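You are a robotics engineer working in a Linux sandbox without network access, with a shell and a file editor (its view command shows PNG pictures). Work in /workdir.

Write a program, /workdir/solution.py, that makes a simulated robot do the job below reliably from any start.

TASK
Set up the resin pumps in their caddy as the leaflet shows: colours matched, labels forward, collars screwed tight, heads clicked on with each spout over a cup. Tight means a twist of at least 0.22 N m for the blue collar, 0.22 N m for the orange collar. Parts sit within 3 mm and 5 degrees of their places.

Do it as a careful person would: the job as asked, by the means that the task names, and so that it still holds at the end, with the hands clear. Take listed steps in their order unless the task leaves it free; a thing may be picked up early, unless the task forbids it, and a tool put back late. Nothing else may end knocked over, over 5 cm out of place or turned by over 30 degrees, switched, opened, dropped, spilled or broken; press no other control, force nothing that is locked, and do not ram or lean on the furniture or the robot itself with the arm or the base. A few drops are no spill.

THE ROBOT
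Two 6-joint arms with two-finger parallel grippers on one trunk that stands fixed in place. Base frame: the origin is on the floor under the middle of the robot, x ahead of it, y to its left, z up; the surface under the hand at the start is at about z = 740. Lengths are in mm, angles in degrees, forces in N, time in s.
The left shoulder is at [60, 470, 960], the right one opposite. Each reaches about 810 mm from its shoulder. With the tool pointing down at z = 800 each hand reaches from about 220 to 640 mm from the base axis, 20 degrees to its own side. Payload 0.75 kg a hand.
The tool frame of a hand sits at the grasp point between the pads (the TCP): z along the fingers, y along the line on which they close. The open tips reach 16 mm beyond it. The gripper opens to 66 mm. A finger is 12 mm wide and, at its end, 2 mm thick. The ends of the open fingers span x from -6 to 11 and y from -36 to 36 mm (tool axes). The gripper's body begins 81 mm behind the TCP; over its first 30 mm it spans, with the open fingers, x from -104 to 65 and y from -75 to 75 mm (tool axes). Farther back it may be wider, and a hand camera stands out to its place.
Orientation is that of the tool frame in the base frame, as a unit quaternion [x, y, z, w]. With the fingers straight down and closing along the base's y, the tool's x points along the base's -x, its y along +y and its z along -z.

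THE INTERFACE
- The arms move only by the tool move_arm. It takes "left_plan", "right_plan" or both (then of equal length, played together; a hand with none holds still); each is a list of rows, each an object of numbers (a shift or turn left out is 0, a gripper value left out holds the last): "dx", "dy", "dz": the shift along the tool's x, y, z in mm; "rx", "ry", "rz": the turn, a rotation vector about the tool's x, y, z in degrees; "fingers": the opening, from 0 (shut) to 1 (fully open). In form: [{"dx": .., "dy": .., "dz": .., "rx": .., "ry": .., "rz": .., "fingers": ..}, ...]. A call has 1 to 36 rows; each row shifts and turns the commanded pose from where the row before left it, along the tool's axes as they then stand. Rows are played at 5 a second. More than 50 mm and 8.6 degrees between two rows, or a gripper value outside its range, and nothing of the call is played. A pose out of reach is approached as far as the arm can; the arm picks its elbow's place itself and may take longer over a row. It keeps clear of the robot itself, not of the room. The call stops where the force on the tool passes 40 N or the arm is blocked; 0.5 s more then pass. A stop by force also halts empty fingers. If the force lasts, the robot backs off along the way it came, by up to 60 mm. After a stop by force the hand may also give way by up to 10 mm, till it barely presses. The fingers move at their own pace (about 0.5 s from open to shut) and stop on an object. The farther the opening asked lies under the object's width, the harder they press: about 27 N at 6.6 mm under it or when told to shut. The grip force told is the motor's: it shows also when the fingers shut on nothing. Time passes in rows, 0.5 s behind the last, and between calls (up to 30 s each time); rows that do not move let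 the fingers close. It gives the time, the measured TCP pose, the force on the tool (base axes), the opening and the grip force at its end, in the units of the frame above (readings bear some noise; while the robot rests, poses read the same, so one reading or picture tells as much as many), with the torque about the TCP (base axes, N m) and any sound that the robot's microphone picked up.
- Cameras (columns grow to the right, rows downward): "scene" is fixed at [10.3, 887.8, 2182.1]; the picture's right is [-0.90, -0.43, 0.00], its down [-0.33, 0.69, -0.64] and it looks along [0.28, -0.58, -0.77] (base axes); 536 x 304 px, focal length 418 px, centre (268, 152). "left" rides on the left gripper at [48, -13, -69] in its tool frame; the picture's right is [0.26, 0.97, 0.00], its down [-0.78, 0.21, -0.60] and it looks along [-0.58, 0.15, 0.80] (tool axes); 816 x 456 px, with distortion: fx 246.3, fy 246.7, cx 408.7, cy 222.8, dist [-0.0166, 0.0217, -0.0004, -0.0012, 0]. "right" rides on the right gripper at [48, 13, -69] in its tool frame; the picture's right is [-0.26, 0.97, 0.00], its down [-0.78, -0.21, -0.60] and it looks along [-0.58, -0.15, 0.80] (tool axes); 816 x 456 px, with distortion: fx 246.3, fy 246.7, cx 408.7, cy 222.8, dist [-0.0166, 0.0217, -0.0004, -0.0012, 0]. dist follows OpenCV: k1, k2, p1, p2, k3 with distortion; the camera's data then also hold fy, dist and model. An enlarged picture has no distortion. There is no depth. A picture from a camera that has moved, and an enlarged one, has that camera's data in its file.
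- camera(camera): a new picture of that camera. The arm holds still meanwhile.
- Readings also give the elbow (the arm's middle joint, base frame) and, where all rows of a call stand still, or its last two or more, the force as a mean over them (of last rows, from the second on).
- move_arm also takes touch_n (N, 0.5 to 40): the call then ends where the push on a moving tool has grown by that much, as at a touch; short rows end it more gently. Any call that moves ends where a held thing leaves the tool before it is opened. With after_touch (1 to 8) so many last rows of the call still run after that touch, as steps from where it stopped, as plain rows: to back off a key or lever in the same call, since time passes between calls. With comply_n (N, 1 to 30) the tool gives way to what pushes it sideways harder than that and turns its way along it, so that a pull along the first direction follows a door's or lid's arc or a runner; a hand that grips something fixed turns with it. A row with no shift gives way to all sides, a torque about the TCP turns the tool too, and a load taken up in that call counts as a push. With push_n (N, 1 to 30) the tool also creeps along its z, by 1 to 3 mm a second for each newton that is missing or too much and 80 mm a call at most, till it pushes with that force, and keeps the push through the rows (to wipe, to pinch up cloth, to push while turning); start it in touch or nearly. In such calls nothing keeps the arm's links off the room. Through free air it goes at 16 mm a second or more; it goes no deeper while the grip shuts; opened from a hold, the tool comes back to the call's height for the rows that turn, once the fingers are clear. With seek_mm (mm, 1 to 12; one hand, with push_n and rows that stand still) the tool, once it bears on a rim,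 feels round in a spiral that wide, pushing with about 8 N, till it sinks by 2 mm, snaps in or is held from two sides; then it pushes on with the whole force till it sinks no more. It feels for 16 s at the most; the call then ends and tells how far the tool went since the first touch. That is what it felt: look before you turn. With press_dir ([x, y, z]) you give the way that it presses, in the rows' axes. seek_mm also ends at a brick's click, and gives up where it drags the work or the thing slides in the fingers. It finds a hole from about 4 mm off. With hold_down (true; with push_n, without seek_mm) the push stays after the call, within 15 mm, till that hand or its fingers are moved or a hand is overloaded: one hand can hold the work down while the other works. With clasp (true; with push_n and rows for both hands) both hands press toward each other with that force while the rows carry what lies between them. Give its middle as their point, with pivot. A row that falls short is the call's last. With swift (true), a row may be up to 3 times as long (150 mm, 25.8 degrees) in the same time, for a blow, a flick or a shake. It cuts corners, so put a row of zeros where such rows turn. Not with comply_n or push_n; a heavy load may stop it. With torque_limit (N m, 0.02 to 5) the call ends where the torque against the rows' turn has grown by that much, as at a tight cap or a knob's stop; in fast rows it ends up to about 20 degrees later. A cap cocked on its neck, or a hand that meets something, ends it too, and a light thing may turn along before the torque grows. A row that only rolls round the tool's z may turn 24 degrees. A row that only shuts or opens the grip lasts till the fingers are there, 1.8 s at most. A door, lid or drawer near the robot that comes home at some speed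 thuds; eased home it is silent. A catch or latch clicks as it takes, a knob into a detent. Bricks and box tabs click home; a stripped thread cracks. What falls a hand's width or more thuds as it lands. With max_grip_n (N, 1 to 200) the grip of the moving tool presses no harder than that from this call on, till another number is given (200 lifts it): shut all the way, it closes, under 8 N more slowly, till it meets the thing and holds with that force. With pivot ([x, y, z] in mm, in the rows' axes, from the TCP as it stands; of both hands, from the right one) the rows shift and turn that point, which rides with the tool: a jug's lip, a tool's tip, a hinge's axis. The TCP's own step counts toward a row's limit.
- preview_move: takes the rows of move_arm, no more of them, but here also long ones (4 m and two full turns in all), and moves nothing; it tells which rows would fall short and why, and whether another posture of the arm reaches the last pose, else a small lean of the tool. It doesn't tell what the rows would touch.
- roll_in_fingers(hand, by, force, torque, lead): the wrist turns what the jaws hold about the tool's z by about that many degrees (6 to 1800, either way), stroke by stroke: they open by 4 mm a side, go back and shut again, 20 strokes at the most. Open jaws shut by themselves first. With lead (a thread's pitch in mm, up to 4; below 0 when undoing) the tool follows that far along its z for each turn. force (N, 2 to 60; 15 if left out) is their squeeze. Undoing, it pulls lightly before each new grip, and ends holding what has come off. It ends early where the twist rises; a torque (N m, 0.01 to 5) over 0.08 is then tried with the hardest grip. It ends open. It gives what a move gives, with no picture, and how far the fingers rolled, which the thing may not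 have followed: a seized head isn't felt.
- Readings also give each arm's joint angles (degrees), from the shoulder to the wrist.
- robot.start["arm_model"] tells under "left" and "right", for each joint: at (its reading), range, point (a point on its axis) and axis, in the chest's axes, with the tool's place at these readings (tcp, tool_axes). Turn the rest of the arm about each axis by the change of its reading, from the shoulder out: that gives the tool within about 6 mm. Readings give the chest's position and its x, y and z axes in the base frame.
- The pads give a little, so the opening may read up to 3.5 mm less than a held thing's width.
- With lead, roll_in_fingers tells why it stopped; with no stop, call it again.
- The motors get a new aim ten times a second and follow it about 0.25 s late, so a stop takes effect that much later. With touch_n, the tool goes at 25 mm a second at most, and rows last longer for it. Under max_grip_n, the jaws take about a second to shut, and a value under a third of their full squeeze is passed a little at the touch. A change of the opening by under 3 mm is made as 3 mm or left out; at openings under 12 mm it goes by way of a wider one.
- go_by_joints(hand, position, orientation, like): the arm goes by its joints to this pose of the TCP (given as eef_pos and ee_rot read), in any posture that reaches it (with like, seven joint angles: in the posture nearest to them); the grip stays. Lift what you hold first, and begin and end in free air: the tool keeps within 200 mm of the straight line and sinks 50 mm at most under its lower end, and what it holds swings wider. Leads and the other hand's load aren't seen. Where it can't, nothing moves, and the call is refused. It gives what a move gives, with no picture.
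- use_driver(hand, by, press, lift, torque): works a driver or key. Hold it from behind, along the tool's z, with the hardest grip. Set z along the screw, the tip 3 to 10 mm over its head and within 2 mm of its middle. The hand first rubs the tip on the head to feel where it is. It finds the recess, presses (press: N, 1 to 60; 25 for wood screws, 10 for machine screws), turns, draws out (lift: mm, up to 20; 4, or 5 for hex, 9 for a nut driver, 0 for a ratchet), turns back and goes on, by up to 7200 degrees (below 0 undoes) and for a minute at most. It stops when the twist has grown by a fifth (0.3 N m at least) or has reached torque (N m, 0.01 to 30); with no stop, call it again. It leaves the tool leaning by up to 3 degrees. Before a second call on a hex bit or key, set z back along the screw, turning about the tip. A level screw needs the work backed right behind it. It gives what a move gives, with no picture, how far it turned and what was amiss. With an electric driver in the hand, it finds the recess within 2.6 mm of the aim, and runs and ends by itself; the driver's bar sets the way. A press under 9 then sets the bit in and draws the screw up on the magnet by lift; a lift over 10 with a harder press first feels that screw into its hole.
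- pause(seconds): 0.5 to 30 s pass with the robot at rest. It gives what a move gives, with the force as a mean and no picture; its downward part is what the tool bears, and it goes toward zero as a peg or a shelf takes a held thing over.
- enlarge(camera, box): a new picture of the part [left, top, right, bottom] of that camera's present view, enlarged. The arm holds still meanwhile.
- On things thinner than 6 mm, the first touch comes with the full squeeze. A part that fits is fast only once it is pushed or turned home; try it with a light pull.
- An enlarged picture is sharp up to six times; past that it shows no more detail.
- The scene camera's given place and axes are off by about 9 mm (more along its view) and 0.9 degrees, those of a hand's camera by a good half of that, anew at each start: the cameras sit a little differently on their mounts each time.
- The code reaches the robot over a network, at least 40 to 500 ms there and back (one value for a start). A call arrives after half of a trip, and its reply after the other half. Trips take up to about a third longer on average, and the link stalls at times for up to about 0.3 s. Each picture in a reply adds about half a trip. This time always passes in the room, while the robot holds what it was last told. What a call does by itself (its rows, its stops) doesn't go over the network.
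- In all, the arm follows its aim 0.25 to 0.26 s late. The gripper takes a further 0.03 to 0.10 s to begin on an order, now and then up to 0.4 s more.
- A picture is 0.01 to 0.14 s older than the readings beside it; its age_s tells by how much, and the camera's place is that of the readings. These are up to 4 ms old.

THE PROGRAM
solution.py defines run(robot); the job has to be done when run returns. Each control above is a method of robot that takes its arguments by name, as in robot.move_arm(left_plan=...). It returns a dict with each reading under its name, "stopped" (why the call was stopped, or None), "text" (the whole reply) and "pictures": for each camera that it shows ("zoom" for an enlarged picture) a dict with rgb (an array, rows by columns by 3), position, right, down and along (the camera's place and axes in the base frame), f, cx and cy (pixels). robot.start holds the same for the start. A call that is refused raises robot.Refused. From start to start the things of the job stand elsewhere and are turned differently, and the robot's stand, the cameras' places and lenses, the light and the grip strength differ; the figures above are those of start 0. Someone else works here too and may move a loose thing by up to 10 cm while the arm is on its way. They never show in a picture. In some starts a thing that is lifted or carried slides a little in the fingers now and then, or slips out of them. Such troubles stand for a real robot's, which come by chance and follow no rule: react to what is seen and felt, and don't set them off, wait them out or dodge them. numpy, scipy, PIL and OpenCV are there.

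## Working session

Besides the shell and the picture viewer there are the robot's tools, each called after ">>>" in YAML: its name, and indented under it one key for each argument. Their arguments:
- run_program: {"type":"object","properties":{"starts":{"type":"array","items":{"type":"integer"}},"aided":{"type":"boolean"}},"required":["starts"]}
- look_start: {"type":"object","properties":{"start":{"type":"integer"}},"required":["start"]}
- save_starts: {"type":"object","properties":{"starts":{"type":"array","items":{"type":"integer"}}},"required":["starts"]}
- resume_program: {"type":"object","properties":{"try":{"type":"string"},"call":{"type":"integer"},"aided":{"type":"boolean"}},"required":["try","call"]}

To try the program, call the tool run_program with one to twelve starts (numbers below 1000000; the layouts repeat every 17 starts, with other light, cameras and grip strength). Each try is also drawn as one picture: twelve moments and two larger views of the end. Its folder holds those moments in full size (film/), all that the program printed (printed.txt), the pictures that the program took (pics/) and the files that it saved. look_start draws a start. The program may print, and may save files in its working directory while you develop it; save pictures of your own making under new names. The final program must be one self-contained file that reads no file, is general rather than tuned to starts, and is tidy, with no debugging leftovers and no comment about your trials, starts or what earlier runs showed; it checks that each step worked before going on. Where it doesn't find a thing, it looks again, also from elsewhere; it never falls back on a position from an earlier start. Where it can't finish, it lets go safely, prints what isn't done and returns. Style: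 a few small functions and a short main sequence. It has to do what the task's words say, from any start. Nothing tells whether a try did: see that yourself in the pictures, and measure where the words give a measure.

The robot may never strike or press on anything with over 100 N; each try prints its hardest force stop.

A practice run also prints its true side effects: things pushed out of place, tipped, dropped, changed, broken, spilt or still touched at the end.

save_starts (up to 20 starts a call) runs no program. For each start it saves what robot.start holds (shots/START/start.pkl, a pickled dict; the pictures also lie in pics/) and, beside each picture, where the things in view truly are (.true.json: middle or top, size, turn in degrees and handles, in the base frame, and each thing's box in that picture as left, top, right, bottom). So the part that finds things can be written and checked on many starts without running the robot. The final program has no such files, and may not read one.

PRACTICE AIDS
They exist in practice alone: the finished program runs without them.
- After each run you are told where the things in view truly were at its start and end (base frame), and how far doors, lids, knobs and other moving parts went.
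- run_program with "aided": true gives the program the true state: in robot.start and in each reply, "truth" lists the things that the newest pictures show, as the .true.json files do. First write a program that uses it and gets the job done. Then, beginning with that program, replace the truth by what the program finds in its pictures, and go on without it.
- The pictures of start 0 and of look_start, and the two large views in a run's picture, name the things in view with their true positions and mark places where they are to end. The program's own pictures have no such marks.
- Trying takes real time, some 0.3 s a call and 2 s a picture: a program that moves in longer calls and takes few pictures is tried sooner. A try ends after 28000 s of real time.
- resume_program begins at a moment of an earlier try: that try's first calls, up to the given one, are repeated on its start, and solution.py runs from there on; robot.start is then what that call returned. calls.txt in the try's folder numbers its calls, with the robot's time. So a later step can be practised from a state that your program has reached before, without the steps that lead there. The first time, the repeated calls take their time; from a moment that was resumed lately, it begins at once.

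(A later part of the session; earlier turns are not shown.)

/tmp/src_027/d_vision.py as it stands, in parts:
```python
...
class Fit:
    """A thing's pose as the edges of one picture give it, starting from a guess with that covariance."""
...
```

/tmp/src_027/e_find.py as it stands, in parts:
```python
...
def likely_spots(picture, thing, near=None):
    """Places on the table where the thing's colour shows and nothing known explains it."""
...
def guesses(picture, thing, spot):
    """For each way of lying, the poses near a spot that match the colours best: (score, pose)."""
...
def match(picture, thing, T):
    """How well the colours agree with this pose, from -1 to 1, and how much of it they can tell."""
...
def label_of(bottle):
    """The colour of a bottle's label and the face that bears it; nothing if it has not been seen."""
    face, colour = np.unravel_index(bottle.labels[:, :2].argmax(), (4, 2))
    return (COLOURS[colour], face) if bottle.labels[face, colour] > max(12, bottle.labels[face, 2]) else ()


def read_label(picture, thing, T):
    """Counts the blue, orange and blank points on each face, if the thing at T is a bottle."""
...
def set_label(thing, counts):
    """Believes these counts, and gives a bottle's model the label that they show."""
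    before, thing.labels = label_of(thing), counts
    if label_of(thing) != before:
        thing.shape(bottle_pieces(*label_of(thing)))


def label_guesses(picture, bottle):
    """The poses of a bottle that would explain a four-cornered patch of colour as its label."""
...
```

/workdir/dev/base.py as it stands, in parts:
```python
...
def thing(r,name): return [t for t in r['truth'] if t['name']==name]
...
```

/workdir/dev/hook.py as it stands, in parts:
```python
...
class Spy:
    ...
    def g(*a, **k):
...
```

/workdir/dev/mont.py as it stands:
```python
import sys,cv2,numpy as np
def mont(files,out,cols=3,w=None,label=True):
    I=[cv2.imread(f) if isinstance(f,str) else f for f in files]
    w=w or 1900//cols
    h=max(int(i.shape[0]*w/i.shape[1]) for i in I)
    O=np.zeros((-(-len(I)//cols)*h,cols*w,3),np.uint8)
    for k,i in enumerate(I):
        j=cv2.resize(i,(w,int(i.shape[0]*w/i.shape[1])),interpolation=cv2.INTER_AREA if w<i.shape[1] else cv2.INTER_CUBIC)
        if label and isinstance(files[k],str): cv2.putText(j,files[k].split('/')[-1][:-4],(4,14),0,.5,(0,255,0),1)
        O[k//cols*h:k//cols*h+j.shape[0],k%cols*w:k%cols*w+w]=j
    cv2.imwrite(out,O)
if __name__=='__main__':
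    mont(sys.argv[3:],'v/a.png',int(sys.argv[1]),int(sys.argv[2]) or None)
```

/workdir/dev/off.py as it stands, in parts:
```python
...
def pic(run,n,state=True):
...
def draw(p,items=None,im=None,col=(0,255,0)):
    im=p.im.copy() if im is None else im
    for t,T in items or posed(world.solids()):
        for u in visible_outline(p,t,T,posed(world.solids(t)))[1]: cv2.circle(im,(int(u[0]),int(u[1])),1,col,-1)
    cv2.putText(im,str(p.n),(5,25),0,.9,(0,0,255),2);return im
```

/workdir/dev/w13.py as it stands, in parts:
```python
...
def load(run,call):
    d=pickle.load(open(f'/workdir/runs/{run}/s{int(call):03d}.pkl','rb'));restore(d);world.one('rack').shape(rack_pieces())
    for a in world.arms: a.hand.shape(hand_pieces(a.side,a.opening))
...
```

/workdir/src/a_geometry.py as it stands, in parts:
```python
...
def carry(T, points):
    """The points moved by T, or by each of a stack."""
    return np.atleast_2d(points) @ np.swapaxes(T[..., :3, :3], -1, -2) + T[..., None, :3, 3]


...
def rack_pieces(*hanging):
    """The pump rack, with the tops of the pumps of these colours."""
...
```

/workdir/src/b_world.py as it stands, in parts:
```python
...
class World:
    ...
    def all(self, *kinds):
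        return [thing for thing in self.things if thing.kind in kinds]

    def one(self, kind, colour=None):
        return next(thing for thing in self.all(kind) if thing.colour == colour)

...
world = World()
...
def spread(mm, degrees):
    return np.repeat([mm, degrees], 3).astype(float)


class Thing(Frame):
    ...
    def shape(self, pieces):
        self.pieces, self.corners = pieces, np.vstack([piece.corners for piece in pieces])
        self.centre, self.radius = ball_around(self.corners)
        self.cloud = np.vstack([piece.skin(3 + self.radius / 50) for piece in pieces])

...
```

```bash
cd /workdir/dev; sed -n 76,82p ../runs/028_start50/log.txt | cut -c1-140; cat w19.py; cat w2.py; sed -n '/^class Fit/,/^def fit_expected/p' ../src/d_vision.py
```

```text
[38 t76] >> scan   15
[39 t80]     move_arm right 14 {} [265.9, -474.6, 1000.0] F [4.7, 1.8, 2.3] w 66.0  
[40 t83]     move_arm left 11 {} [452.7, 243.1, 983.1] F [-6.4, 3.5, -0.9] w 66.0  
[41 t83] PIC 19 left f 394
[41 t83]   fused bottle q 0.95 seen 1.00 chi 0 err [  1.6  -1.4 -21. ] tilt 177/0 yaw 54/-126
[41 t83]   fused bottle q 0.95 seen 1.00 chi 0 err [  1.6  -1.4 -21. ] tilt 177/0 yaw 54/-126
[41 t83]   fused cup q 1.00 seen 1.00 chi 0 err [-0.6 -1.9 -5.1] tilt 84/83 yaw 145/-75
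from off import *
run=sys.argv[1];ims=[]
for n in map(int,sys.argv[2:]):
    p=pic(run,n);world.one('rack').shape(rack_pieces());thing=sorted(world.all('bottle'),key=lambda t:t.known)[0];thing.known=False
    spots=likely_spots(p,thing);print(n,'spots',spots)
    found=sorted([g for s in spots for g in guesses(p,thing,s)],key=lambda g:-g[0])
    doubt=np.diag(spread(2+thing.radius/12,7)**2)
    for score,T in found[:12]:
        T0=T
        for c in(doubt,doubt/2):
            set_label(thing,read_label(p,thing,T));fit=Fit(p,thing,T,c);T=fit.T
        a,told=match(p,thing,fit.T)
        print('  score %.2f q %.2f agree %.2f told %.2f seen %.2f'%(score,fit.quality,a,told,fit.seen),carry(T0,thing.centre)[0],T0[:3,2].round(2),'->',carry(T,thing.centre)[0],T[:3,2].round(2),label_of(thing)[:1])
from off import *
run=sys.argv[1];ims=[]
for n in map(int,sys.argv[2:]):
    p=pic(run,n);ims.append(draw(p))
mont(ims,'/workdir/v/a.png',3,600)
class Fit:
    """A thing's pose as the edges of one picture give it, starting from a guess with that covariance."""

    def __init__(self, picture, thing, guess, covariance):
        self.picture, self.thing, self.T = picture, thing, guess
        others, prior = posed(world.solids(thing)), inv(covariance + np.diag(spread(0.01, 0.01)))
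        depth = max(carry(inv(picture.pose()) @ guess, thing.centre)[0, 2], 30)
        blur, reach = max(0.7, 0.25 * picture.f / depth), None
        for _ in range(8):
            points, pixels, normals, *colours, self.seen = visible_outline(picture, thing, self.T, others)
            if len(points) < 20:
                self.quality = self.contrast = self.seen = 0.0
                return
            if reach is None:
                J = edge_slopes(picture, self.T, points, normals)
                reach = np.clip(2.5 * np.sqrt(((J @ covariance) * J).sum(1).mean()), 4 * blur, 36)
            offset, strength = nearest_edges(picture, pixels, normals, *colours, reach)
            edges, trust = pixels + offset[:, None] * normals, ramp(strength, 0.03, 0.15)
            for step in range(4):
                misfit = ((picture.pixels(carry(self.T, points)) - edges) * normals).sum(1)
                J, scale = edge_slopes(picture, self.T, points, normals), max(blur, reach / (1.5 + step))
                weight = trust / (1 + (misfit / scale) ** 2) ** 2 * min(1, 40 / len(points)) / scale ** 2
                pull = (J.T * weight) @ misfit + prior @ untwist(inv(guess) @ self.T)
                change = -np.linalg.solve((J.T * weight) @ J + prior, pull)
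                self.T = self.T @ twist(change)
            misfit = misfit + J @ change
            if reach <= 3 * blur:
                break
            reach = max(3 * blur, reach * 0.62)
        close = 1 / (1 + (misfit / (1.5 * blur)) ** 4)
        self.quality, self.contrast = np.mean(trust * close), np.mean(strength * close)
        Q, self.slopes = np.linalg.qr(J * np.sqrt(weight)[:, None])
        self.misfit, self.relative = Q.T @ (misfit * np.sqrt(weight)), inv(picture.pose()) @ self.T
        self.noise = np.eye(6) + self.slopes @ np.diag(spread(0.15, 0.1) ** 2) @ self.slopes.T

    def residual(self):
        change = untwist(inv(self.picture.pose() @ self.relative) @ self.thing.pose())
        return self.misfit + self.slopes @ change, self.slopes @ relative_jacobian(self.picture, self.thing)

    def surprise(self):
        """How badly the fit agrees with what is believed: about 6 if it does."""
        misfit, H = self.residual()
        return misfit @ np.linalg.solve(H @ world.covariance @ H.T + self.noise, misfit)


def relative_jacobian(picture, thing):
    return adjoint(inv(thing.pose())) @ (thing.jacobian() - picture.arm.camera.jacobian())


def fit_expected(picture, thing, slack=1.0):
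```

```bash
cd /workdir/dev; python3 - <<'E'
from off import *
p=pic('028_start50',19);world.one('rack').shape(rack_pieces());thing=world.all('bottle')[0];thing.known=False
ims=[]
spots=likely_spots(p,thing)
found=sorted([g for s in spots for g in guesses(p,thing,s)],key=lambda g:-g[0])
starts=[(T,s) for s,T in found[:3]]+[(T,-1) for T in label_guesses(p,thing)]
doubt=np.diag(spread(2+thing.radius/12,7)**2)
for T,s in starts:
    for c in(doubt,doubt/2):
        set_label(thing,read_label(p,thing,T));fit=Fit(p,thing,T,c);T=fit.T
    a,told=match(p,thing,T)
    print('score %.2f q %.2f agree %.2f told %.2f seen %.2f'%(s,fit.quality,a,told,fit.seen),carry(T,thing.centre)[0],T[:3,2].round(2),label_of(thing)[:1])
    ims.append(draw(p,[(thing,T)]))
mont(ims[:1]+ims[3:5],'/workdir/v/a.png',3,600)
E
```

```text
score 0.74 q 0.82 agree 0.79 told 0.89 seen 1.00 [497.6 191.9 809.7] [-0.  0.  1.] ()
score 0.71 q 0.82 agree 0.79 told 0.89 seen 1.00 [497.6 191.9 809.7] [-0.  0.  1.] ()
score 0.63 q 0.98 agree 0.82 told 0.72 seen 0.59 [589.8 240.  811.5] [-0. -0.  1.] ('orange',)
score -1.00 q 0.95 agree 0.80 told 0.90 seen 1.00 [497.6 191.6 791. ] [ 0. -0. -1.] ()
score -1.00 q 0.82 agree 0.79 told 0.89 seen 1.00 [497.7 191.9 809.5] [-0.  0.  1.] ()
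```

View /workdir/v/a.png

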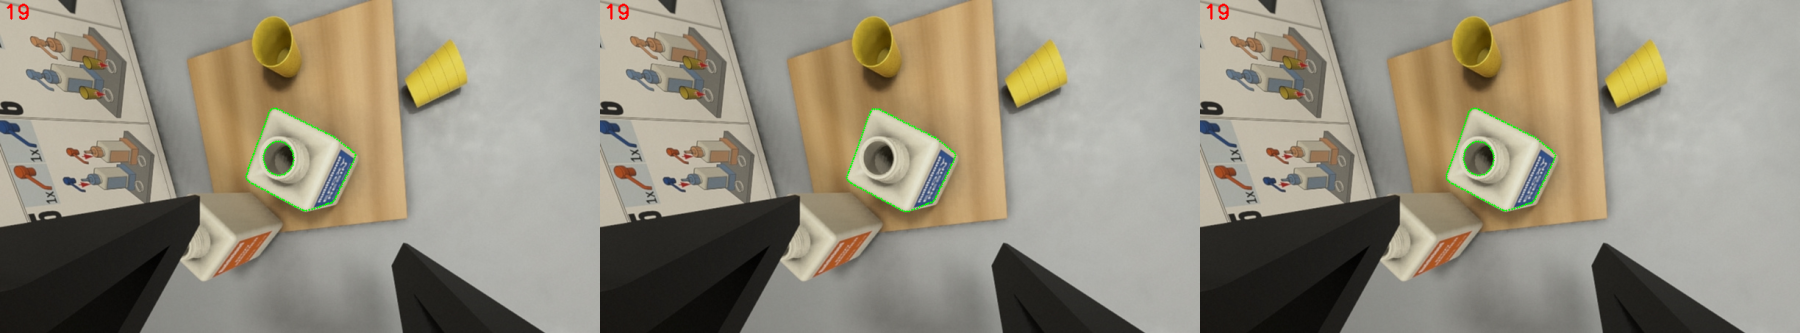

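```bash
cd /workdir; dev/ls_ 028_start49 | cut -c1-900; grep -n "blue head" runs/028_start49/log.txt | grep "fused\|plan" | cut -c1-140 | head -12
```

```text
[4] scan 15 [61] refit 1 [61] drag_caddy caddy 1.0 [82] drag_caddy caddy 1.1333333333333333 [100] drag_caddy caddy 1.2666666666666666 
[102] install bottle [107] SITS orange bottle [456.9 -9.1 1.4 92.3] [107] plan 2.5 left w27.4 h15 lean30 at[-4.8 -1.3 127.7] None [269.3 -101.1 756. ] [137] wiggle left  [146] ease 0.3 [152] SITS orange bottle [1.2 0. 0.4 -0.4] 
[152] install bottle [155] SITS blue bottle [314.7 8. 64. 87.6] [155] plan 10.4 left w56.0 h90 lean110 at[-0. -4.7 53.3] w27.4 h120 lean-70 at[0. 0. 119.] [378.7 -98.6 756. ] [167] hand_over left 27.4 KeyError: 'left_eef_pos' [169] recover [188] ease 0.5 
[190] install orange bottle [193] SITS orange bottle [1. 0. 0.2 -0.4] 
[193] install blue bottle [196] SITS blue bottle [311.5 9.4 66.4 87.7] [196] plan 10.8 left w56.0 h90 lean110 at[-0. -4.7 53.3] w27.4 h120 lean-70 at[0. 0. 119.] [379. -98.5 756. ] [205] hand_over left 27.4 [246] ease 0.0 [251] SITS blue bottle [0.5 0.3 0.3 -0.3] 
[251] install blue pump blue [253] SITS blue pump [364. -11.4 0.5 0. ] [253] plan 0.6 right w8.0 h345 lean-50 at[0. 0. 27.] None [379. -97.9 884.3] [283] ease 0.8 [288] SITS blue pump [1.3 -1.6 0.1 0. ] 
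[288] install orange pump orange [290] SITS orange pump [392.2 -11.7 0.4 -0. ] [290] plan 0.6 right w8.0 h345 lean-50 at[0. 0. 27.] None [268.6 -101.1 884. ] [322] ease 1.4 [327] SITS orange pump [1.8 -1.3 0.4 0. ] 
[327] install blue collar blue [329] SITS blue collar [290.5 -132.5 15.7 0. ] [329] plan none [342] ease 8.2 [346] refit 0 [348] SITS blue collar [289.7 -132.3 15.8 0. ] [348] plan none [360] ease 8.3 [364] refit 0 [366] SITS blue collar [289.5 -132.5 15.8 0. ] [366] plan none [378] ease 8.0 [382] refit 0 [384] SITS blue collar [288.4 -132.7 15.8 0. ] [384] plan none [398] ease 7.6 [402] refit 0 [404] SITS blue collar [286.1 -132.5 15.9 0. ] [404] plan none [417] ease 7.6 
[419] !! install the blue collar does not get to its place [419] recover 
[419] install blue collar blue [421] refit 0 [423] SITS blue collar [287. -132.4 16.1 0. ] [423] plan none [435] ease 8.2 [439] refit 0 [441] SITS blue collar [287.2 -132.3 16.3 0. ] [441] plan none [456] ease 5.0 [460] refit 0 [462] SITS blue collar [271.3 -120. 89.9 0. ] [462] plan 3.0 right w35.7 h0 lean50 at[-3.8 0. 13.2] None [379.1 -97.6 878.8] [491] wiggle right  [497] ease 0.5 [502] SITS blue collar [1.9 1.3 0.5 0. ] 
[502] tighten blue collar [554] SITS screwed True 1.3324986354201211 0.2965000557382442 
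[554] install orange collar orange [557] SITS orange collar [467.2 -127.5 1. 0. ] [557] plan 3.3 right w35.7 h225 lean-40 at[0. 0. 10.] None [268.2 -101.4 878.8] [571] refit 1 [593] ease 0.4 [598] SITS orange collar [1.2 0.8 0.3 0. ] 
[598] tighten orange collar [639] SITS screwed True 1.4588391752333347 0.4415657075146827 
[639] install blue head blue [641] SITS blue head [190.3 -144.1 178.6 142.5] [641] plan 8.6 right w17.0 h105 lean-170 at[-0.4 1.7 -5.8] w26.0 h0 lean-40 at[3.2 0. 22.8] [377.7 -98.1 908.4] 
[652] !! install the fingers did not get hold of the blue head [652] recover 
[652] install blue head blue [654] SITS blue head [191.1 -145.3 179.4 142.9] [654] plan 8.6 right w17.0 h255 lean-170 at[-0.4 -1.7 -5.8] w26.0 h0 lean-40 at[3.2 0. 22.8] [377.7 -98.1 908.4] 
[663] !! install the fingers did not get hold of the blue head [663] recover 
[663] install blue head blue [665] SITS blue head [189.6 -145.1 179.4 143.5] [665] plan 8.6 right w17.0 h255 lean-170 at[-0.4 -1.7 -5.8] w26.0 h0 lean-40 at[3.2 0. 22.8] [377.7 -98.1 908.4] 
[673] !! install the fingers did not get hold of the blue head [673] recover 
[673] install blue head blue [675] SITS blue head [189.4 -145. 179.5 144.3] [675] plan 8.6 right w17.0 h255 lean-170 at[-0.4 -1.7 -5.8] w26.0 h0 lean-40 at[3.2 0. 22.8] [377.7 -98.1 908.4] 
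[684] !! install the fingers did not get hold of the blue head [684] recover [685] real 837 
60:[34 t65]   fused blue head q 0.93 seen 1.00 chi 0 err [ 4.5 -0.7 -3.2] tilt 179/180 yaw -125/144
61:[34 t65]   fused blue head q 0.94 seen 1.00 chi 0 err [ 4.4 -0.9 -3.4] tilt 179/180 yaw -125/144
104:[50 t103]   fused blue head q 0.73 seen 1.00 chi 4 err [ 3.8  1.5 -1.1] tilt 179/180 yaw -126/144
1371:[641 t1245]   fused blue head q 0.90 seen 1.00 chi 1 err [ 3.1  1.8 -1.2] tilt 179/180 yaw -126/144
1373:[641 t1245] >> plan_transfer blue head 
1380:[644 t1258]   fused blue head q 0.83 seen 0.97 chi 3 err [ 3.1  1.8 -1.3] tilt 179/180 yaw -126/144
1384:[646 t1260]   fused blue head q 0.81 seen 0.82 chi 1 err [ 3.1  1.7 -1.3] tilt 179/180 yaw -126/144
1404:[654 t1271]   fused blue head q 0.89 seen 1.00 chi 0 err [ 2.3  1.6 -1.8] tilt 180/180 yaw -125/145
1406:[654 t1271] >> plan_transfer blue head 
1412:[656 t1281]   fused blue head q 0.85 seen 1.00 chi 7 err [ 2.4  2.4 -0.8] tilt 179/180 yaw -125/145
1416:[658 t1283]   fused blue head q 0.83 seen 0.83 chi 1 err [ 2.4  2.5 -0.8] tilt 179/180 yaw -125/145
1434:[665 t1292]   fused blue head q 0.86 seen 1.00 chi 0 err [ 2.4  3.  -1.6] tilt 180/180 yaw -125/145
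```

```bash
cd /workdir; sed -n 1373,1432p runs/028_start49/log.txt | grep -v "PIC" | cut -c1-130 | head -42; cd dev; python3 w2.py 028_start49 $(grep "^\[\(329\|335\|337\|644\|646\|346\) .*PIC" ../runs/028_start49/log.txt | awk '{print $4}' | head -6)
```

```text
[641 t1245] >> plan_transfer blue head 
[641 t1245] << plan 8.6 right w17.0 h105 lean-170 at[-0.4  1.7 -5.8] w26.0 h0 lean-40 at[ 3.2  0.  22.8] [377.7 -98.1 908.4] cpu 5
[641 t1245] >> pick_up blue head  
[642 t1257]     move_arm right 30 {} [369.1, -282.8, 812.5] F [-4.8, -3.7, 0.8] w 36.9  
[643 t1258]     move_arm right 3 {} [366.8, -286.7, 815.7] F [4.8, 4.1, -4.5] w 36.9  
[643 t1258] << settle 1.7
[644 t1258]   fused blue head q 0.83 seen 0.97 chi 3 err [ 3.1  1.8 -1.3] tilt 179/180 yaw -126/144
[645 t1260]     move_arm right 5 {} [371.2, -288.0, 794.8] F [0.0, 0.0, 3.4] w 36.9  
[645 t1260] << settle 0.3
[646 t1260]   fused blue head q 0.81 seen 0.82 chi 1 err [ 3.1  1.7 -1.3] tilt 179/180 yaw -126/144
[646 t1260] << settle 1.0
[647 t1262]     move_arm right 5 {} [375.3, -290.7, 771.7] F [1.0, 0.0, 2.9] w 36.9  
[647 t1262] << settle 1.9
[647 t1262]       fine [-0.9  0.3 -1.2] z 771.1
[648 t1263]     move_arm right 3 {} [373.5, -292.3, 769.6] F [-2.3, -0.8, 2.1] w 36.9  
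[648 t1263]       fine [0.5 1.5 0.5] z 769.0
[649 t1265]     move_arm right 3 {} [374.0, -290.9, 769.2] F [-0.4, 0.7, 2.6] w 36.9  
[650 t1266]     move_arm right 2 {'max_grip_n': 200} [373.6, -291.5, 769.1] F [-2.1, -1.9, 2.2] w 23.9  
[650 t1266] >> let_go right 37.0
[651 t1267]     move_arm right 2 {} [373.1, -291.4, 768.9] F [-1.2, -0.6, 0.8] w 36.9  
[652 t1269]     move_arm right 6 {} [368.7, -287.7, 814.1] F [0.8, -0.4, -4.6] w 36.9  
[652 t1269] !! pick_up the fingers did not get hold of the blue head
[652 t1269] !! install the fingers did not get hold of the blue head
[652 t1269] 
[652 t1269] >> recover
[652 t1269] >> install blue head blue
[652 t1269] >> locate blue head 1
[653 t1271]     move_arm right 5 {} [359.9, -307.2, 853.1] F [-0.4, 0.3, -5.4] w 66.0  
[654 t1271]   fused blue head q 0.89 seen 1.00 chi 0 err [ 2.3  1.6 -1.8] tilt 180/180 yaw -125/145
[654 t1271] SITS blue head [ 191.1 -145.3  179.4  142.9]
[654 t1271] >> plan_transfer blue head 
[654 t1271] << plan 8.6 right w17.0 h255 lean-170 at[-0.4 -1.7 -5.8] w26.0 h0 lean-40 at[ 3.2  0.  22.8] [377.7 -98.1 908.4] cpu 3
[654 t1271] >> pick_up blue head  
[655 t1281]     move_arm right 30 {} [381.0, -296.7, 813.8] F [-5.5, -2.4, 2.4] w 36.9  
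[655 t1281] << settle 1.8
[656 t1281]   fused blue head q 0.85 seen 1.00 chi 7 err [ 2.4  2.4 -0.8] tilt 179/180 yaw -125/145
[657 t1283]     move_arm right 5 {} [376.7, -295.5, 794.4] F [1.8, 0.2, 2.7] w 36.9  
[657 t1283] << settle 1.3
[658 t1283]   fused blue head q 0.83 seen 0.83 chi 1 err [ 2.4  2.5 -0.8] tilt 179/180 yaw -125/145
[658 t1283] << settle 1.5
[659 t1285]     move_arm right 5 {} [373.2, -292.1, 769.4] F [0.5, -0.8, 3.2] w 36.9  
[659 t1285] << settle 1.4
```

View /workdir/v/a.png

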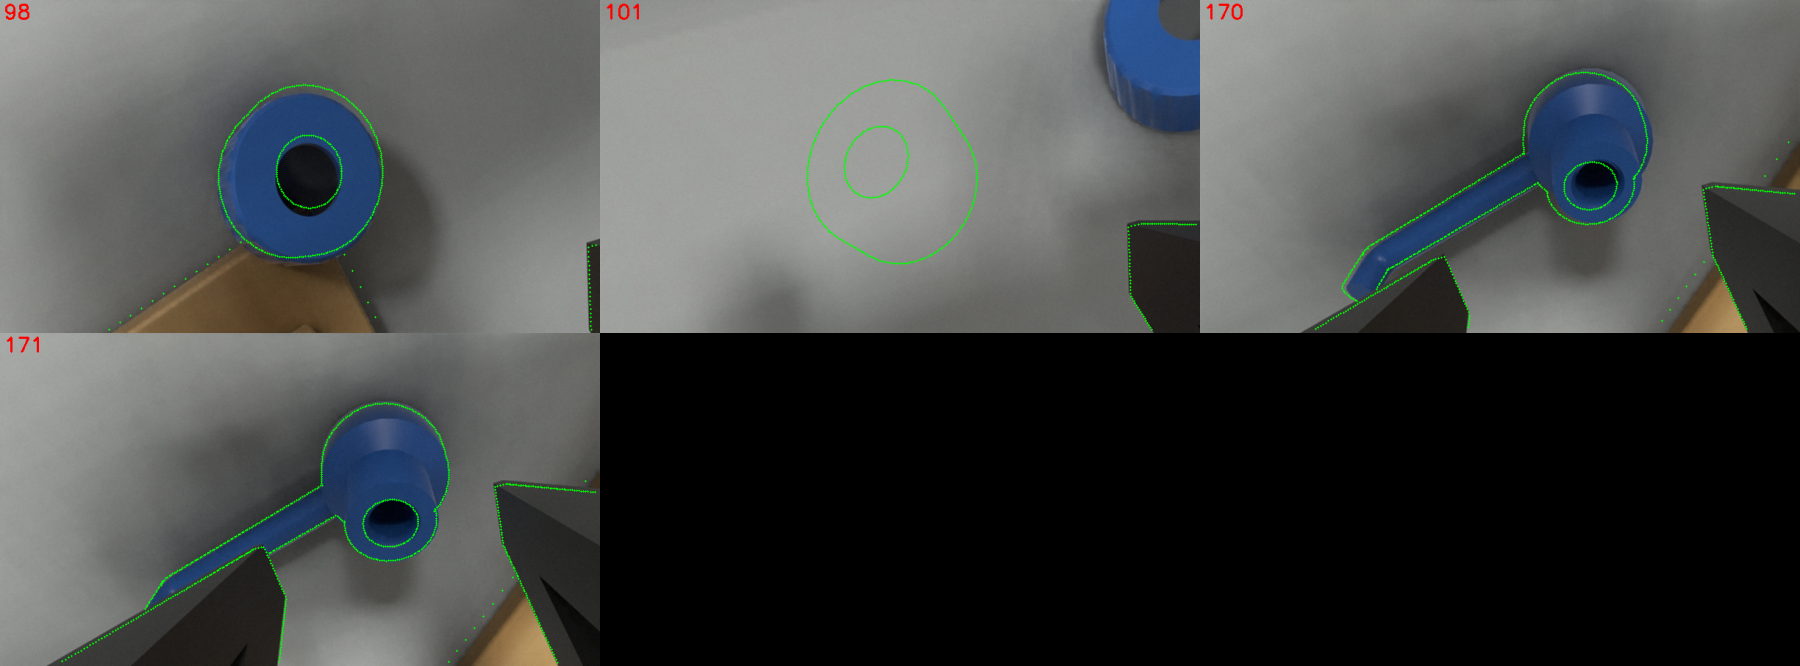

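```bash
cd /workdir/dev; cat w7.py; python3 w7.py 028_start49 p098 collar blue 2>&1 | tail -30 | cut -c1-200
```

```text
from off import *
run,call,kind,colour=sys.argv[1:5]
d=pickle.load(open(f'/workdir/runs/{run}/'+(call if call[0]=='p' else f's{int(call):03d}')+'.pkl','rb'));restore(d);world.one('rack').shape(rack_pieces())
for a in world.arms: a.hand.shape(hand_pieces(a.side,a.opening))
t=world.one(kind,colour) if kind not in('bottle','cup') else world.all(kind)[int(colour)]
print(t.pose()[:3,3],t.pose()[:3,2], 'in rack',carry(inv(world.one('rack').pose()),t.middle()),'rack',world.one('rack').pose()[:3,3],yaw_of(world.one('rack').pose()))
for arm in world.arms:
    o=Options(arm,t,t.pose(),LIFT[t.kind]); n=np.isfinite(o.costs).sum(); r=list(o.ranked())
    print(arm.name,'reachable',n,'clear',len(r))
    for g in r[:8]:
        T=t.pose()@o.grips.poses[g]; print('  ',round(o.costs[g],1),g,'tool z',T[:3,2].round(2),'gap',o.room.clearance(o.q[1][g],opening_for(o.grips.widths[g[1]])).round(1),o.q[1][g])
    o=Options(arm,t,t.pose(),LIFT[t.kind]); rows=[]
    for g in zip(*np.nonzero(np.isfinite(o.costs))):
        op=opening_for(o.grips.widths[g[1]]);gaps=o.room.clearance(o.q[:,g[0],g[1]],op)
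        L=arm.links(o.q[1][g]);b=hand_balls(arm.side,round(op));P=carry(L[-1],b[:,:3]);each=o.room.gaps(P[:,None],b[:,3:]);k=each.argmin()
        rows.append((gaps.min(),gaps,g,(t.pose()@o.grips.poses[g])[:3,2].round(2),b[k],P[k],o.costs[g]))
    for r in sorted(rows,key=lambda r:-r[0])[:12]: print(r[1],tuple(map(int,r[2])),*r[3:])
[ 637.5 -231.   745.6] [0.1 0.2 1. ] in rack [[-109.6  107.6   14.4]] rack [ 532.4 -339.9  739.7] -89.20732391105238
left reachable 0 clear 0
right reachable 247 clear 0
[20.8 -0.6 -0.6] (11, 71) [ 0.6 -0.4 -0.6] [-100.  -23. -102.    8.] [ 506.1 -154.7  747.4] 2.8330631831756383
[20.7 -0.3 -0.8] (23, 41) [ 0.6 -0.4 -0.6] [-16.  -46.4 -22.    8. ] [ 613.2 -257.   799.7] 2.8330631831756383
[17.6 -3.1 -2.5] (23, 40) [ 0.6 -0.4 -0.6] [-16.  -46.4 -22.    8. ] [ 616.4 -259.2  796.5] 2.1405859680820045
[17.8 -3.7 -2.3] (11, 70) [ 0.6 -0.4 -0.6] [-100.  -23. -102.    8.] [ 509.3 -156.9  744.3] 2.1405859680820045
[ 0.6 -5.  -5. ] (0, 43) [ 0.6 -0.3 -0.8] [-20. -58. -73.   8.] [ 607.3 -262.4  843.1] 1.7273622656568433
[-4.5 -5.  -5.4] (5, 43) [ 0.1  0.4 -0.9] [  24.     8.3 -131.2    8. ] [ 604.8 -298.9  869.7] 2.3957239288426417
[-0.3 -5.3 -5.5] (12, 69) [ 0.7 -0.2 -0.7] [-26.  56. -45.   8.] [ 584.  -274.2  782.8] 1.3896359151665783
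[-5.3 -5.6 -5.6] (13, 70) [ 0.7 -0.1 -0.7] [-16.   31.8 -22.    8. ] [ 614.3 -261.9  772. ] 1.9532399361449606
[ 2.  -5.6 -5.3] (12, 68) [ 0.6 -0.3 -0.8] [ 26.  75. -73.   8.] [ 608.1 -277.   854.8] 2.410990881912295
[-4.6 -5.7 -4.2] (3, 47) [ 0.3  0.1 -1. ] [ 20. -33. -73.   8.] [ 621.8 -273.6  833.1] 2.501503266973284
[-5.7 -5.4 -5.6] (4, 38) [ 0.4  0.6 -0.7] [-22.  -17.3 -73.    8. ] [ 624.8 -270.8  830.7] 2.6098183895701244
[-5.  -5.7 -4.8] (13, 63) [ 0.4 -0.1 -0.9] [ 10.   51.8 -73.    8. ] [ 628.  -265.1  836.8] 1.871883617187716
```

```bash
cd /workdir; for f in $(grep -l ">> draw_out" runs/*/log.txt); do echo $f; grep -A0 "draw_out\|SITS\|<< plan" $f | grep -B2 -A2 "draw_out" | grep "SITS\|plan" | cut -c1-90 | sed 's/ t[0-9]*\]/]/; s/  */ /g' | tr '\n' ' ' | cut -c1-420; echo; done 2>/dev/null | tail -24
```

```text
runs/026_start10/log.txt
[292] << plan none [303] SITS blue collar [ 263.9 -139.7 0.4 0. ] 

runs/026_start12/log.txt
[136] << plan none [155] SITS blue bottle [236.2 8. 89. 119.7] [155] << plan none [175] SITS blue bottle [236. 8.5 89.1 108. ] [175] << plan none [195] SITS blue bottle [236. 8.3 89.1 113.2] [195] << plan none [218] SITS blue bottle [236.1 8.6 89.2 114.1] [218] << plan none [238] SITS blue bottle [236.3 8.6 89. 113.7] [238] << plan none [260] SITS blue bottle [236.3 8.6 89. 114.3] [260] << plan none [282] SITS blue b

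runs/026_start7/log.txt
[328] << plan none [349] SITS blue collar [ 246.2 -120.4 89.8 0. ] 

runs/028_start38/log.txt
[339] << plan none [358] SITS blue collar [ 198.1 -131. 23.1 0. ] [358] << plan none [378] SITS blue collar [ 198.2 -131.1 22.7 0. ] [378] << plan none [398] SITS blue collar [ 198.1 -131.1 22.1 0. ] [398] << plan none [418] SITS blue collar [ 149.6 -139.8 22. 0. ] [418] << plan none [422] SITS blue collar [ 144.4 -137.6 0.2 0. ] 

runs/028_start49/log.txt
[329] << plan none [348] SITS blue collar [ 289.7 -132.3 15.8 0. ] [348] << plan none [366] SITS blue collar [ 289.5 -132.5 15.8 0. ] [366] << plan none [384] SITS blue collar [ 288.4 -132.7 15.8 0. ] [384] << plan none [404] SITS blue collar [ 286.1 -132.5 15.9 0. ] [404] << plan none [423] SITS blue collar [ 287. -132.4 16.1 0. ] [423] << plan none [441] SITS blue collar [ 287.2 -132.3 16.3 0. ] [441] << plan none 
```

```bash
cd /workdir; W=130 dev/ls_ 028_start43 100 | cut -c1-700; grep -n "fused blue collar\|fused blue pump\|fused blue bottle\|ROLL\|SITS" runs/028_start43/log.txt | awk -F'[][]' '{split($2,a," "); if (a[1]>255 && a[1]<400) print}' | cut -d: -f2- | sed 's/ t[0-9]*\]/]/; s/  */ /g; s/fused //; s/ yaw.*//; s/seen //' | cut -c1-90 | head -60
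```

```text
[102] drag_caddy caddy 1.2666666666666666 
[104] install bottle [109] SITS blue bottle [309.1 -8.3 0.3 -9.9] [109] plan 1.8 left w27.4 h90 lean-60 at[0. 4.3 121.5] None [387.2 -91. 756. ] 
[116] !! install the blue bottle has slipped out of the fingers [116] recover 
[118] install blue bottle [118] scan 15 [122] SITS blue bottle [309.9 -8.3 0. -9. ] [122] plan 1.7 left w27.4 h90 lean-60 at[0. 4.3 121.5] None [387.2 -91.1 756. ] [158] ease 0.8 [164] SITS blue bottle [1.1 -0.6 0.3 -0.2] 
[164] install bottle [169] SITS orange bottle [543.6 -10.7 10.6 44.9] [169] plan 0.6 left w27.4 h90 lean-70 at[0. 0. 119.] None [277.6 -96.3 756. ] [180] refit 1 [207] ease -0.5 [213] SITS orange bottle [1.3 -0.2 0.4 0.1] 
[213] install blue pump blue [215] refit 1 [215] SITS blue pump [358.9 -10.8 0.1 -0. ] [215] plan 0.6 right w8.0 h240 lean-50 at[0. 0. 27.] None [388.6 -92.7 883.3] [244] ease 0.8 [249] SITS blue pump [2.3 -1.6 0.1 -0. ] 
[249] install orange pump orange [251] refit 0 [254] refit 0 [257] refit 0 [260] refit 1 [260] SITS orange pump [402. -15.1 0.5 -0. ] [260] plan 0.6 right w8.0 h255 lean-50 at[0. 0. 27.] None [278. -97.1 883.9] [295] ease 0.5 [300] SITS orange pump [2.1 -1.8 0.4 -0. ] 
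[300] install blue collar blue [302] refit 0 [304] SITS blue collar [334.3 -131.8 16.2 0. ] [304] plan 1.8 right w35.7 h330 lean-30 at[2.2 -1.3 14.3] None [387.8 -92.8 877.9] [334] ease 2.9 [339] SITS blue collar [0.4 3.2 0.3 0. ] 
[339] tighten blue collar [388] SITS screwed True 3.6326951611340075 0.09554606190185594 
[388] !! tighten the blue collar is not screwed tight [388] recover 
[388] install blue collar blue [390] SITS blue collar [0. -5.5 0.2 0. ] 
[390] tighten blue collar [416] SITS screwed True 3.9586393817966847 0.31315084953371725 
[416] !! tighten the blue collar is not screwed tight [416] recover 
[416] install blue collar blue [418] SITS blue collar [0. -5.3 0.2 0. ] 
[418] tighten blue collar [446] SITS screwed True 4.193319392948025 0.3947220633921037 
[446] !! tighten the blue collar is not screwed tight [446] recover 
[446] install blue collar blue [448] SITS blue collar [0.1 -5.1 0.3 0. ] 
[448] tighten blue collar [474] SITS screwed True 4.222375504339949 0.4169738306266436 
[474] !! tighten the blue collar is not screwed tight [474] recover [475] real 555 
[260] SITS orange pump [402. -15.1 0.5 -0. ]
[300] SITS orange pump [ 2.1 -1.8 0.4 -0. ]
[303] blue collar q 0.98 1.00 chi 0 err [-1.8 1.9 1.4] tilt 16/16
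[304] blue collar q 0.93 1.00 chi 0 err [-1.8 2. 1.6] tilt 16/16
[304] SITS blue collar [ 334.3 -131.8 16.2 0. ]
[307] blue collar q 0.98 1.00 chi 1 err [-1.7 1.3 1.7] tilt 16/16
[309] blue collar q 0.99 1.00 chi 1 err [-1.7 1.4 1.6] tilt 16/16
[313] blue collar q 0.95 0.96 chi 2 err [-1.5 1.4 1.2] tilt 16/16
[315] blue collar q 0.96 0.96 chi 0 err [-3.5 0.4 1.1] tilt 1/1
[317] blue collar q 0.98 0.96 chi 0 err [-2.9 1.4 0.5] tilt 1/1
[318] blue collar q 0.93 0.84 chi 1 err [-2.7 1.6 1.1] tilt 1/1
[318] blue bottle q 0.98 0.29 chi 1 err [-2.8 1.2 -0.9] tilt 0/0
[320] blue collar q 0.98 0.96 chi 0 err [-2.7 0.7 1.2] tilt 0/0
[321] blue collar q 0.96 0.84 chi 0 err [-2.7 0.8 1.2] tilt 0/0
[321] blue bottle q 0.98 0.25 chi 1 err [-2.8 1.2 -1. ] tilt 0/0
[323] blue collar q 0.98 0.96 chi 0 err [-3.3 1.8 1.9] tilt 0/0
[324] blue collar q 0.97 0.80 chi 0 err [-2.4 1.9 2. ] tilt 0/0
[324] blue bottle q 0.98 0.30 chi 1 err [-2.8 1.2 -0.9] tilt 0/0
[326] blue collar q 0.98 0.96 chi 0 err [-2.6 1.1 1.8] tilt 0/0
[327] blue collar q 0.97 0.60 chi 1 err [-2.7 1.2 2. ] tilt 0/0
[327] blue bottle q 0.98 0.35 chi 3 err [-2.9 1.1 -0.8] tilt 0/0
[327] blue bottle q 0.72 0.20 chi 25 err [-3. 0.7 -1. ] tilt 0/0
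[339] blue collar q 0.92 0.93 chi 3 err [-2.8 0.3 0.8] tilt 0/0
[339] SITS blue collar [0.4 3.2 0.3 0. ]
[341] blue collar q 0.90 0.94 chi 1 err [-3. 0.6 0.6] tilt 0/0
[343] blue collar q 0.91 0.89 chi 1 err [-3. 0.7 0.6] tilt 0/0
[352] ROLL 268 0.15 None
[360] ROLL 267 0.15 None
[367] ROLL 268 0.15 None
[373] ROLL 269 0.15 None
[378] ROLL 21 0.15 stopped in row 4 (right hand): the torque grew by the amount asked; the
[382] ROLL 3 0.3 stopped in row 5 (right hand): the torque grew by the amount asked; the c
[386] blue collar q 0.93 0.71 chi 0 err [-2.9 0.8 1. ] tilt 1/0
[388] blue collar q 0.92 0.82 chi 0 err [-2.7 0.8 1. ] tilt 0/0
[388] SITS screwed True 3.6326951611340075 0.09554606190185594
[390] blue collar q 0.94 0.79 chi 1 err [-2.9 0.7 1. ] tilt 0/0
[390] SITS blue collar [ 0. -5.5 0.2 0. ]
[392] blue collar q 0.95 0.77 chi 0 err [-2.8 1. 0.9] tilt 0/0
[394] blue collar q 0.94 0.78 chi 2 err [-2.7 1. 0.8] tilt 0/0
```

```bash
cd /workdir; W=150 dev/lg 028_start43 215 229 | grep -v PIC; grep "fused rack\|fused orange pump" runs/028_start43/log.txt | sed 's/  */ /g' | cut -c1-120 | head -12; python3 - <<'E'
import pickle
calls,_=pickle.load(open('/workdir/runs/028_start43/calls.pkl','rb'))
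import glob
for f in sorted(glob.glob('/workdir/runs/028_start43/p*.pkl')):
    d=pickle.load(open(f,'rb'));t=d['truth'].get('pump board')
    if t and (t[0]['centre'],t[0]['yaw'])!=globals().get('last'): last=(t[0]['centre'],t[0]['yaw']);print(d['call'],last)
E
```

```text
[215] blue pump q 0.98 seen 0.73 chi 0 [1.1 2.8 -1.1] tilt 0/0 yaw -94/-92
[215] << refit 1
[215] SITS blue pump [358.9 -10.8 0.1 -0. ]
[215] >> plan_transfer blue pump 
[215] << plan 0.6 right w8.0 h240 lean-50 at[0. 0. 27.] None [388.6 -92.7 883.3] cpu 0.1
[215] >> pick_up blue pump 
[216] right 30 [608.8, -334.7, 924.5] F [-10.4, -5.2, 0.0] w 28.1 
[217] blue pump q 0.98 seen 0.45 chi 3 [0.3 2.9 -2. ] tilt 0/0 yaw -94/-92
[218] right 5 [620.3, -345.1, 908.4] F [-10.1, -4.4, 1.8] w 28.1 
[219] blue pump q 0.99 seen 0.80 chi 1 [0.1 2.9 -2. ] tilt 0/0 yaw -94/-92
[220] right 5 [635.0, -355.3, 892.7] F [-9.5, -4.2, 1.4] w 28.1 
[221] right 2 {'max_grip_n': 200} [636.0, -355.6, 894.1] F [-10.7, -3.8, 2.0] w 4.4 
[222] right 17 [638.3, -355.8, 1026.2] F [-0.4, 0.5, -5.5] w 4.4 
[223] blue pump q 1.00 seen 0.20 chi 1 [-1.3 3.1 -0.9] tilt 1/1 yaw -95/-93
[223] >> set_down right 
[224] right 18 [387.5, -95.8, 1043.8] F [-4.6, -10.5, -3.0] w 4.4 
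[225] blue pump q 0.99 seen 0.21 chi 0 [-3.7 2.4 -2. ] tilt 1/1 yaw -88/-85
[225] >> call_watcher right 
[226] left 16 [405.8, -13.3, 946.8] F [-7.2, 5.8, 0.8] w 65.8 
[227] blue pump q 1.00 seen 0.21 chi 0 [-4. 2.5 -1.7] tilt 1/1 yaw -88/-85
[228] blue pump q 0.60 seen 0.77 chi 4 [-3.5 1.6 -0.7] tilt 1/1 yaw -88/-85
[228] blue bottle q 0.90 seen 0.46 chi 1 [-3.2 1.1 -0.7] tilt 0/0 yaw 2/-178
[229] blue pump q 1.00 seen 0.21 chi 0 [-3.2 1.6 -0.5] tilt 1/1 yaw -89/-85
[28 t55] fused rack q 0.85 seen 0.62 chi 1 err [-0.6 2.9 17.9] tilt 0/0 yaw -96/-97
[28 t55] fused rack q 0.86 seen 0.62 chi 0 err [-0.5 2.8 17.9] tilt 0/0 yaw -96/-97
[30 t58] fused rack q 0.83 seen 0.93 chi 1 err [-0.6 2.7 17.9] tilt 0/0 yaw -96/-97
[34 t64] fused rack q 0.83 seen 0.47 chi 14 err [-0.8 2. -0.2] tilt 0/0 yaw -96/-97
[36 t69] fused rack q 0.82 seen 0.51 chi 4 err [-1.1 2.3 -0.2] tilt 0/0 yaw -96/-97
[38 t74] fused rack q 0.91 seen 0.43 chi 8 err [-0.1 3.2 -0.2] tilt 0/0 yaw -96/-97
[260 t432] fused orange pump q 0.94 seen 0.70 chi 0 err [-0.2 1.9 -2.4] tilt 0/0 yaw -95/-92
[263 t437] fused orange pump q 0.94 seen 0.61 chi 2 err [-0.7 2.6 -2.3] tilt 0/0 yaw -95/-92
[265 t439] fused orange pump q 0.99 seen 0.80 chi 1 err [-0.9 2.8 -2.2] tilt 0/0 yaw -95/-92
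[271 t448] fused orange pump q 1.00 seen 0.21 chi 1 err [-1.8 2.1 -0.9] tilt 2/1 yaw -95/-95
[273 t453] fused orange pump q 0.98 seen 0.21 chi 0 err [-4.1 0.5 -0.5] tilt 2/2 yaw -103/-102
[275 t457] fused orange pump q 0.99 seen 0.21 chi 0 err [-4.3 0.9 -0.8] tilt 2/2 yaw -103/-102
4 ([562.0, -296.0, 806.0], -97.0)
85 ([563.0, -309.0, 806.0], -93.0)
104 ([563.0, -311.0, 806.0], -92.0)
271 ([562.0, -311.0, 806.0], -92.0)
```

```bash
cd /workdir; grep -n "!! install\|!! bring\|!! tighten" runs/028_start{38,39,40,46,48}/log.txt | cut -c1-150; n=$(grep -m1 "right hand was stopped" runs/028_start48/log.txt | sed 's/^\[\([0-9]*\).*/\1/'); W=230 dev/lg 028_start48 $((n-16)) $((n+1)) | grep -v "PIC"
```

```text
runs/028_start38/log.txt:386:[191 t414] !! install the blue bottle cannot be set down as it is held
runs/028_start38/log.txt:894:[420 t856] !! install the blue collar is not where it was
runs/028_start39/log.txt:144:[70 t141] !! bring_caddy the caddy is not where it was
runs/028_start40/log.txt:1261:[605 t1111] !! install the orange head does not go into its place
runs/028_start46/log.txt:238:[118 t261] !! install the blue bottle cannot be set down as it is held
runs/028_start46/log.txt:614:[296 t579] !! install the orange pump is not where it was
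runs/028_start48/log.txt:538:[266 t436] !! install the left arm was stopped: stopped in row 6 (left hand): the held thing left the tool; the commanded
runs/028_start48/log.txt:870:[416 t652] !! install the right hand was stopped
[400] orange pump q 1.00 seen 0.21 chi 0 [1.6 2.7 -0.2] tilt 1/1 yaw -71/-71
[401] orange pump q 0.60 seen 0.89 chi 3 [2.6 3.5 0.8] tilt 1/1 yaw -71/-71
[401] orange bottle q 0.78 seen 0.32 chi 2 [3.1 2.3 -0.3] tilt 0/0 yaw -176/-176
[402] right 3 [297.9, -130.7, 1056.4] F [0.1, 0.1, -5.1] w 4.5 
[403] orange pump q 1.00 seen 0.20 chi 0 [1.8 3.8 -0. ] tilt 1/1 yaw -71/-72
[404] orange pump q 0.58 seen 0.89 chi 1 [2.2 4.1 -0.2] tilt 0/1 yaw -71/-72
[404] orange bottle q 0.78 seen 0.31 chi 0 [3. 2.3 -0.2] tilt 0/0 yaw -176/-176
[405] right 15 [301.2, -128.7, 946.9] F [0.8, -0.6, 6.5] w 4.5 
[406] right 3 [301.6, -128.6, 944.2] F [-0.1, -0.7, 8.0] w 4.5 
[407] orange pump q 1.00 seen 0.21 chi 0 [3.5 2.6 0.8] tilt 0/1 yaw -72/-72
[408] orange pump q 0.58 seen 0.47 chi 1 [3.7 2. 0.8] tilt 0/1 yaw -72/-72
[408] orange bottle q 0.83 seen 0.59 chi 4 [2.8 2.6 -0.2] tilt 0/0 yaw -176/-176
[408] fine [-1.9 0.5 -3. ] z 912.8
[409] right 3 [301.2, -128.7, 942.7] F [0.4, -4.3, 8.2] w 4.5 
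[409] fine [-1.5 0.9 -3. ] z 911.1
[410] right 3 [300.6, -128.7, 940.6] F [1.0, -4.0, 9.0] w 4.5 
[410] fine [-0.8 0.8 -3. ] z 909.1
[411] right 3 [300.8, -128.1, 938.1] F [0.2, -4.9, 10.1] w 4.5 
[411] fine [-0.8 0.4 -3. ] z 906.6
[412] right 3 [300.3, -128.1, 935.5] F [0.8, -7.5, 10.5] w 4.5 
[412] fine [-0.4 0.4 -3. ] z 904.0
[413] right 3 [300.2, -128.0, 935.1] F [0.3, -7.1, 10.3] w 4.5 
[413] fine [-0.3 0.4 -3. ] z 903.7
[414] right 3 [300.1, -127.8, 934.8] F [-0.4, -7.8, 12.3] w 4.5 
[414] >> wiggle right 
[415] right 36 [299.4, -128.1, 932.8] F [0.7, -7.2, 9.1] w 4.5 
[415] fine [0. 0. -3.] z 901.4
[416] right 3 [299.5, -128.0, 932.7] F [0.3, -7.0, 9.1] w 4.5 right hand out of reach, approached as far as the arm can: row 1 (row 1: the arm would meet the other arm; short by 4.0 mm and 0.0 degrees)
[416] !! ease_down the right hand was stopped
[416] !! set_down the right hand was stopped
[416] !! install the right hand was stopped
[416] 
[416] >> recover
[417] right 12 [293.7, -125.0, 1050.9] F [0.6, 0.1, -4.3] w 4.5 
[417] >> set_down right 
```

```bash
cd /workdir; for r in 38 46; do n=$(grep -m1 "cannot be set down" runs/028_start$r/log.txt | sed 's/^\[\([0-9]*\).*/\1/'); W=130 dev/lg 028_start$r $((n-12)) $n | grep "plan \|bottle q\|left\|right" | grep -v PIC | tail -11; python3 - <<E
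import pickle,numpy as np
calls,_=pickle.load(open('/workdir/runs/028_start$r/calls.pkl','rb'))
for i in range($n-5,$n): 
    if calls[i][0]=='move_arm': print(i+1,calls[i][2]['left_joint angles'])
E
done
```

```text
[182] left 4 [584.7, 144.4, 891.4] F [-13.9, 5.9, 1.9] w 47.1 
[183] blue bottle q 0.97 seen 0.92 chi 3 [6.8 2.2 0.4] tilt 0/0 yaw 33/122
[184] left 5 [586.6, 128.5, 873.5] F [-9.3, 3.1, 0.6] w 47.1 
[185] left 3 [585.2, 128.3, 873.3] F [4.9, -2.1, 2.7] w 47.1 
[186] left 2 {'max_grip_n': 200} [584.8, 128.4, 873.2] F [-8.3, 3.5, 0.7] w 27.3 
[187] left 9 [582.0, 130.6, 903.3] F [1.8, 0.8, -8.6] w 27.3 
[188] blue bottle q 0.97 seen 0.73 chi 0 [5.7 2. -0.1] tilt 1/1 yaw 32/121
[188] >> set_down left 
[189] left 36 [446.9, -31.4, 940.1] F [7.9, -10.2, -5.3] w 26.4 
[190] left 17 [383.5, -93.7, 928.1] F [-5.0, 12.3, -4.1] w 26.4 
[191] blue bottle q 0.78 seen 0.63 chi 0 [6.4 -0.1 -0.7] tilt 33/33 yaw 73/166
187 [22.3, 50.7, 0.0, 47.9, 38.2, 70.2, 105.7]
189 [56.0, 41.6, 0.0, 54.3, -13.8, 57.5, -69.1]
190 [67.4, 44.4, 0.0, 55.2, -31.2, 52.8, -129.2]
[109] blue bottle q 0.96 seen 0.93 chi 6 [1.2 10.2 -1.2] tilt 0/0 yaw 19/-72
[110] left 6 [561.7, 133.4, 892.8] F [-4.9, 3.4, 2.4] w 47.1 
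[111] blue bottle q 0.93 seen 0.93 chi 1 [1.1 10.3 -1.2] tilt 0/0 yaw 19/-72
[112] left 5 [574.7, 135.7, 873.3] F [-11.0, 10.0, 0.4] w 47.1 
[113] left 2 {'max_grip_n': 200} [575.3, 135.4, 873.2] F [-4.0, 2.6, 2.1] w 27.3 
[114] left 9 [574.0, 136.7, 908.8] F [1.5, -0.7, -8.8] w 27.3 
[115] blue bottle q 0.87 seen 0.73 chi 0 [-0.1 10.2 -1. ] tilt 1/1 yaw 19/-72
[115] >> set_down left 
[116] left 36 [397.7, -55.3, 972.3] F [12.8, -15.1, -1.9] w 26.4 
[117] left 11 [365.3, -84.1, 937.9] F [-8.5, 14.1, -4.4] w 26.4 
[118] blue bottle q 0.88 seen 0.66 chi 0 [3.4 6.8 -2.8] tilt 26/26 yaw -66/-160
114 [39.8, 45.6, 0.0, 52.2, -23.3, 66.8, -114.0]
116 [54.0, 36.4, 0.0, 58.1, 12.5, 56.1, 108.4]
117 [56.4, 40.4, 0.0, 57.9, 18.9, 54.1, 148.3]
```

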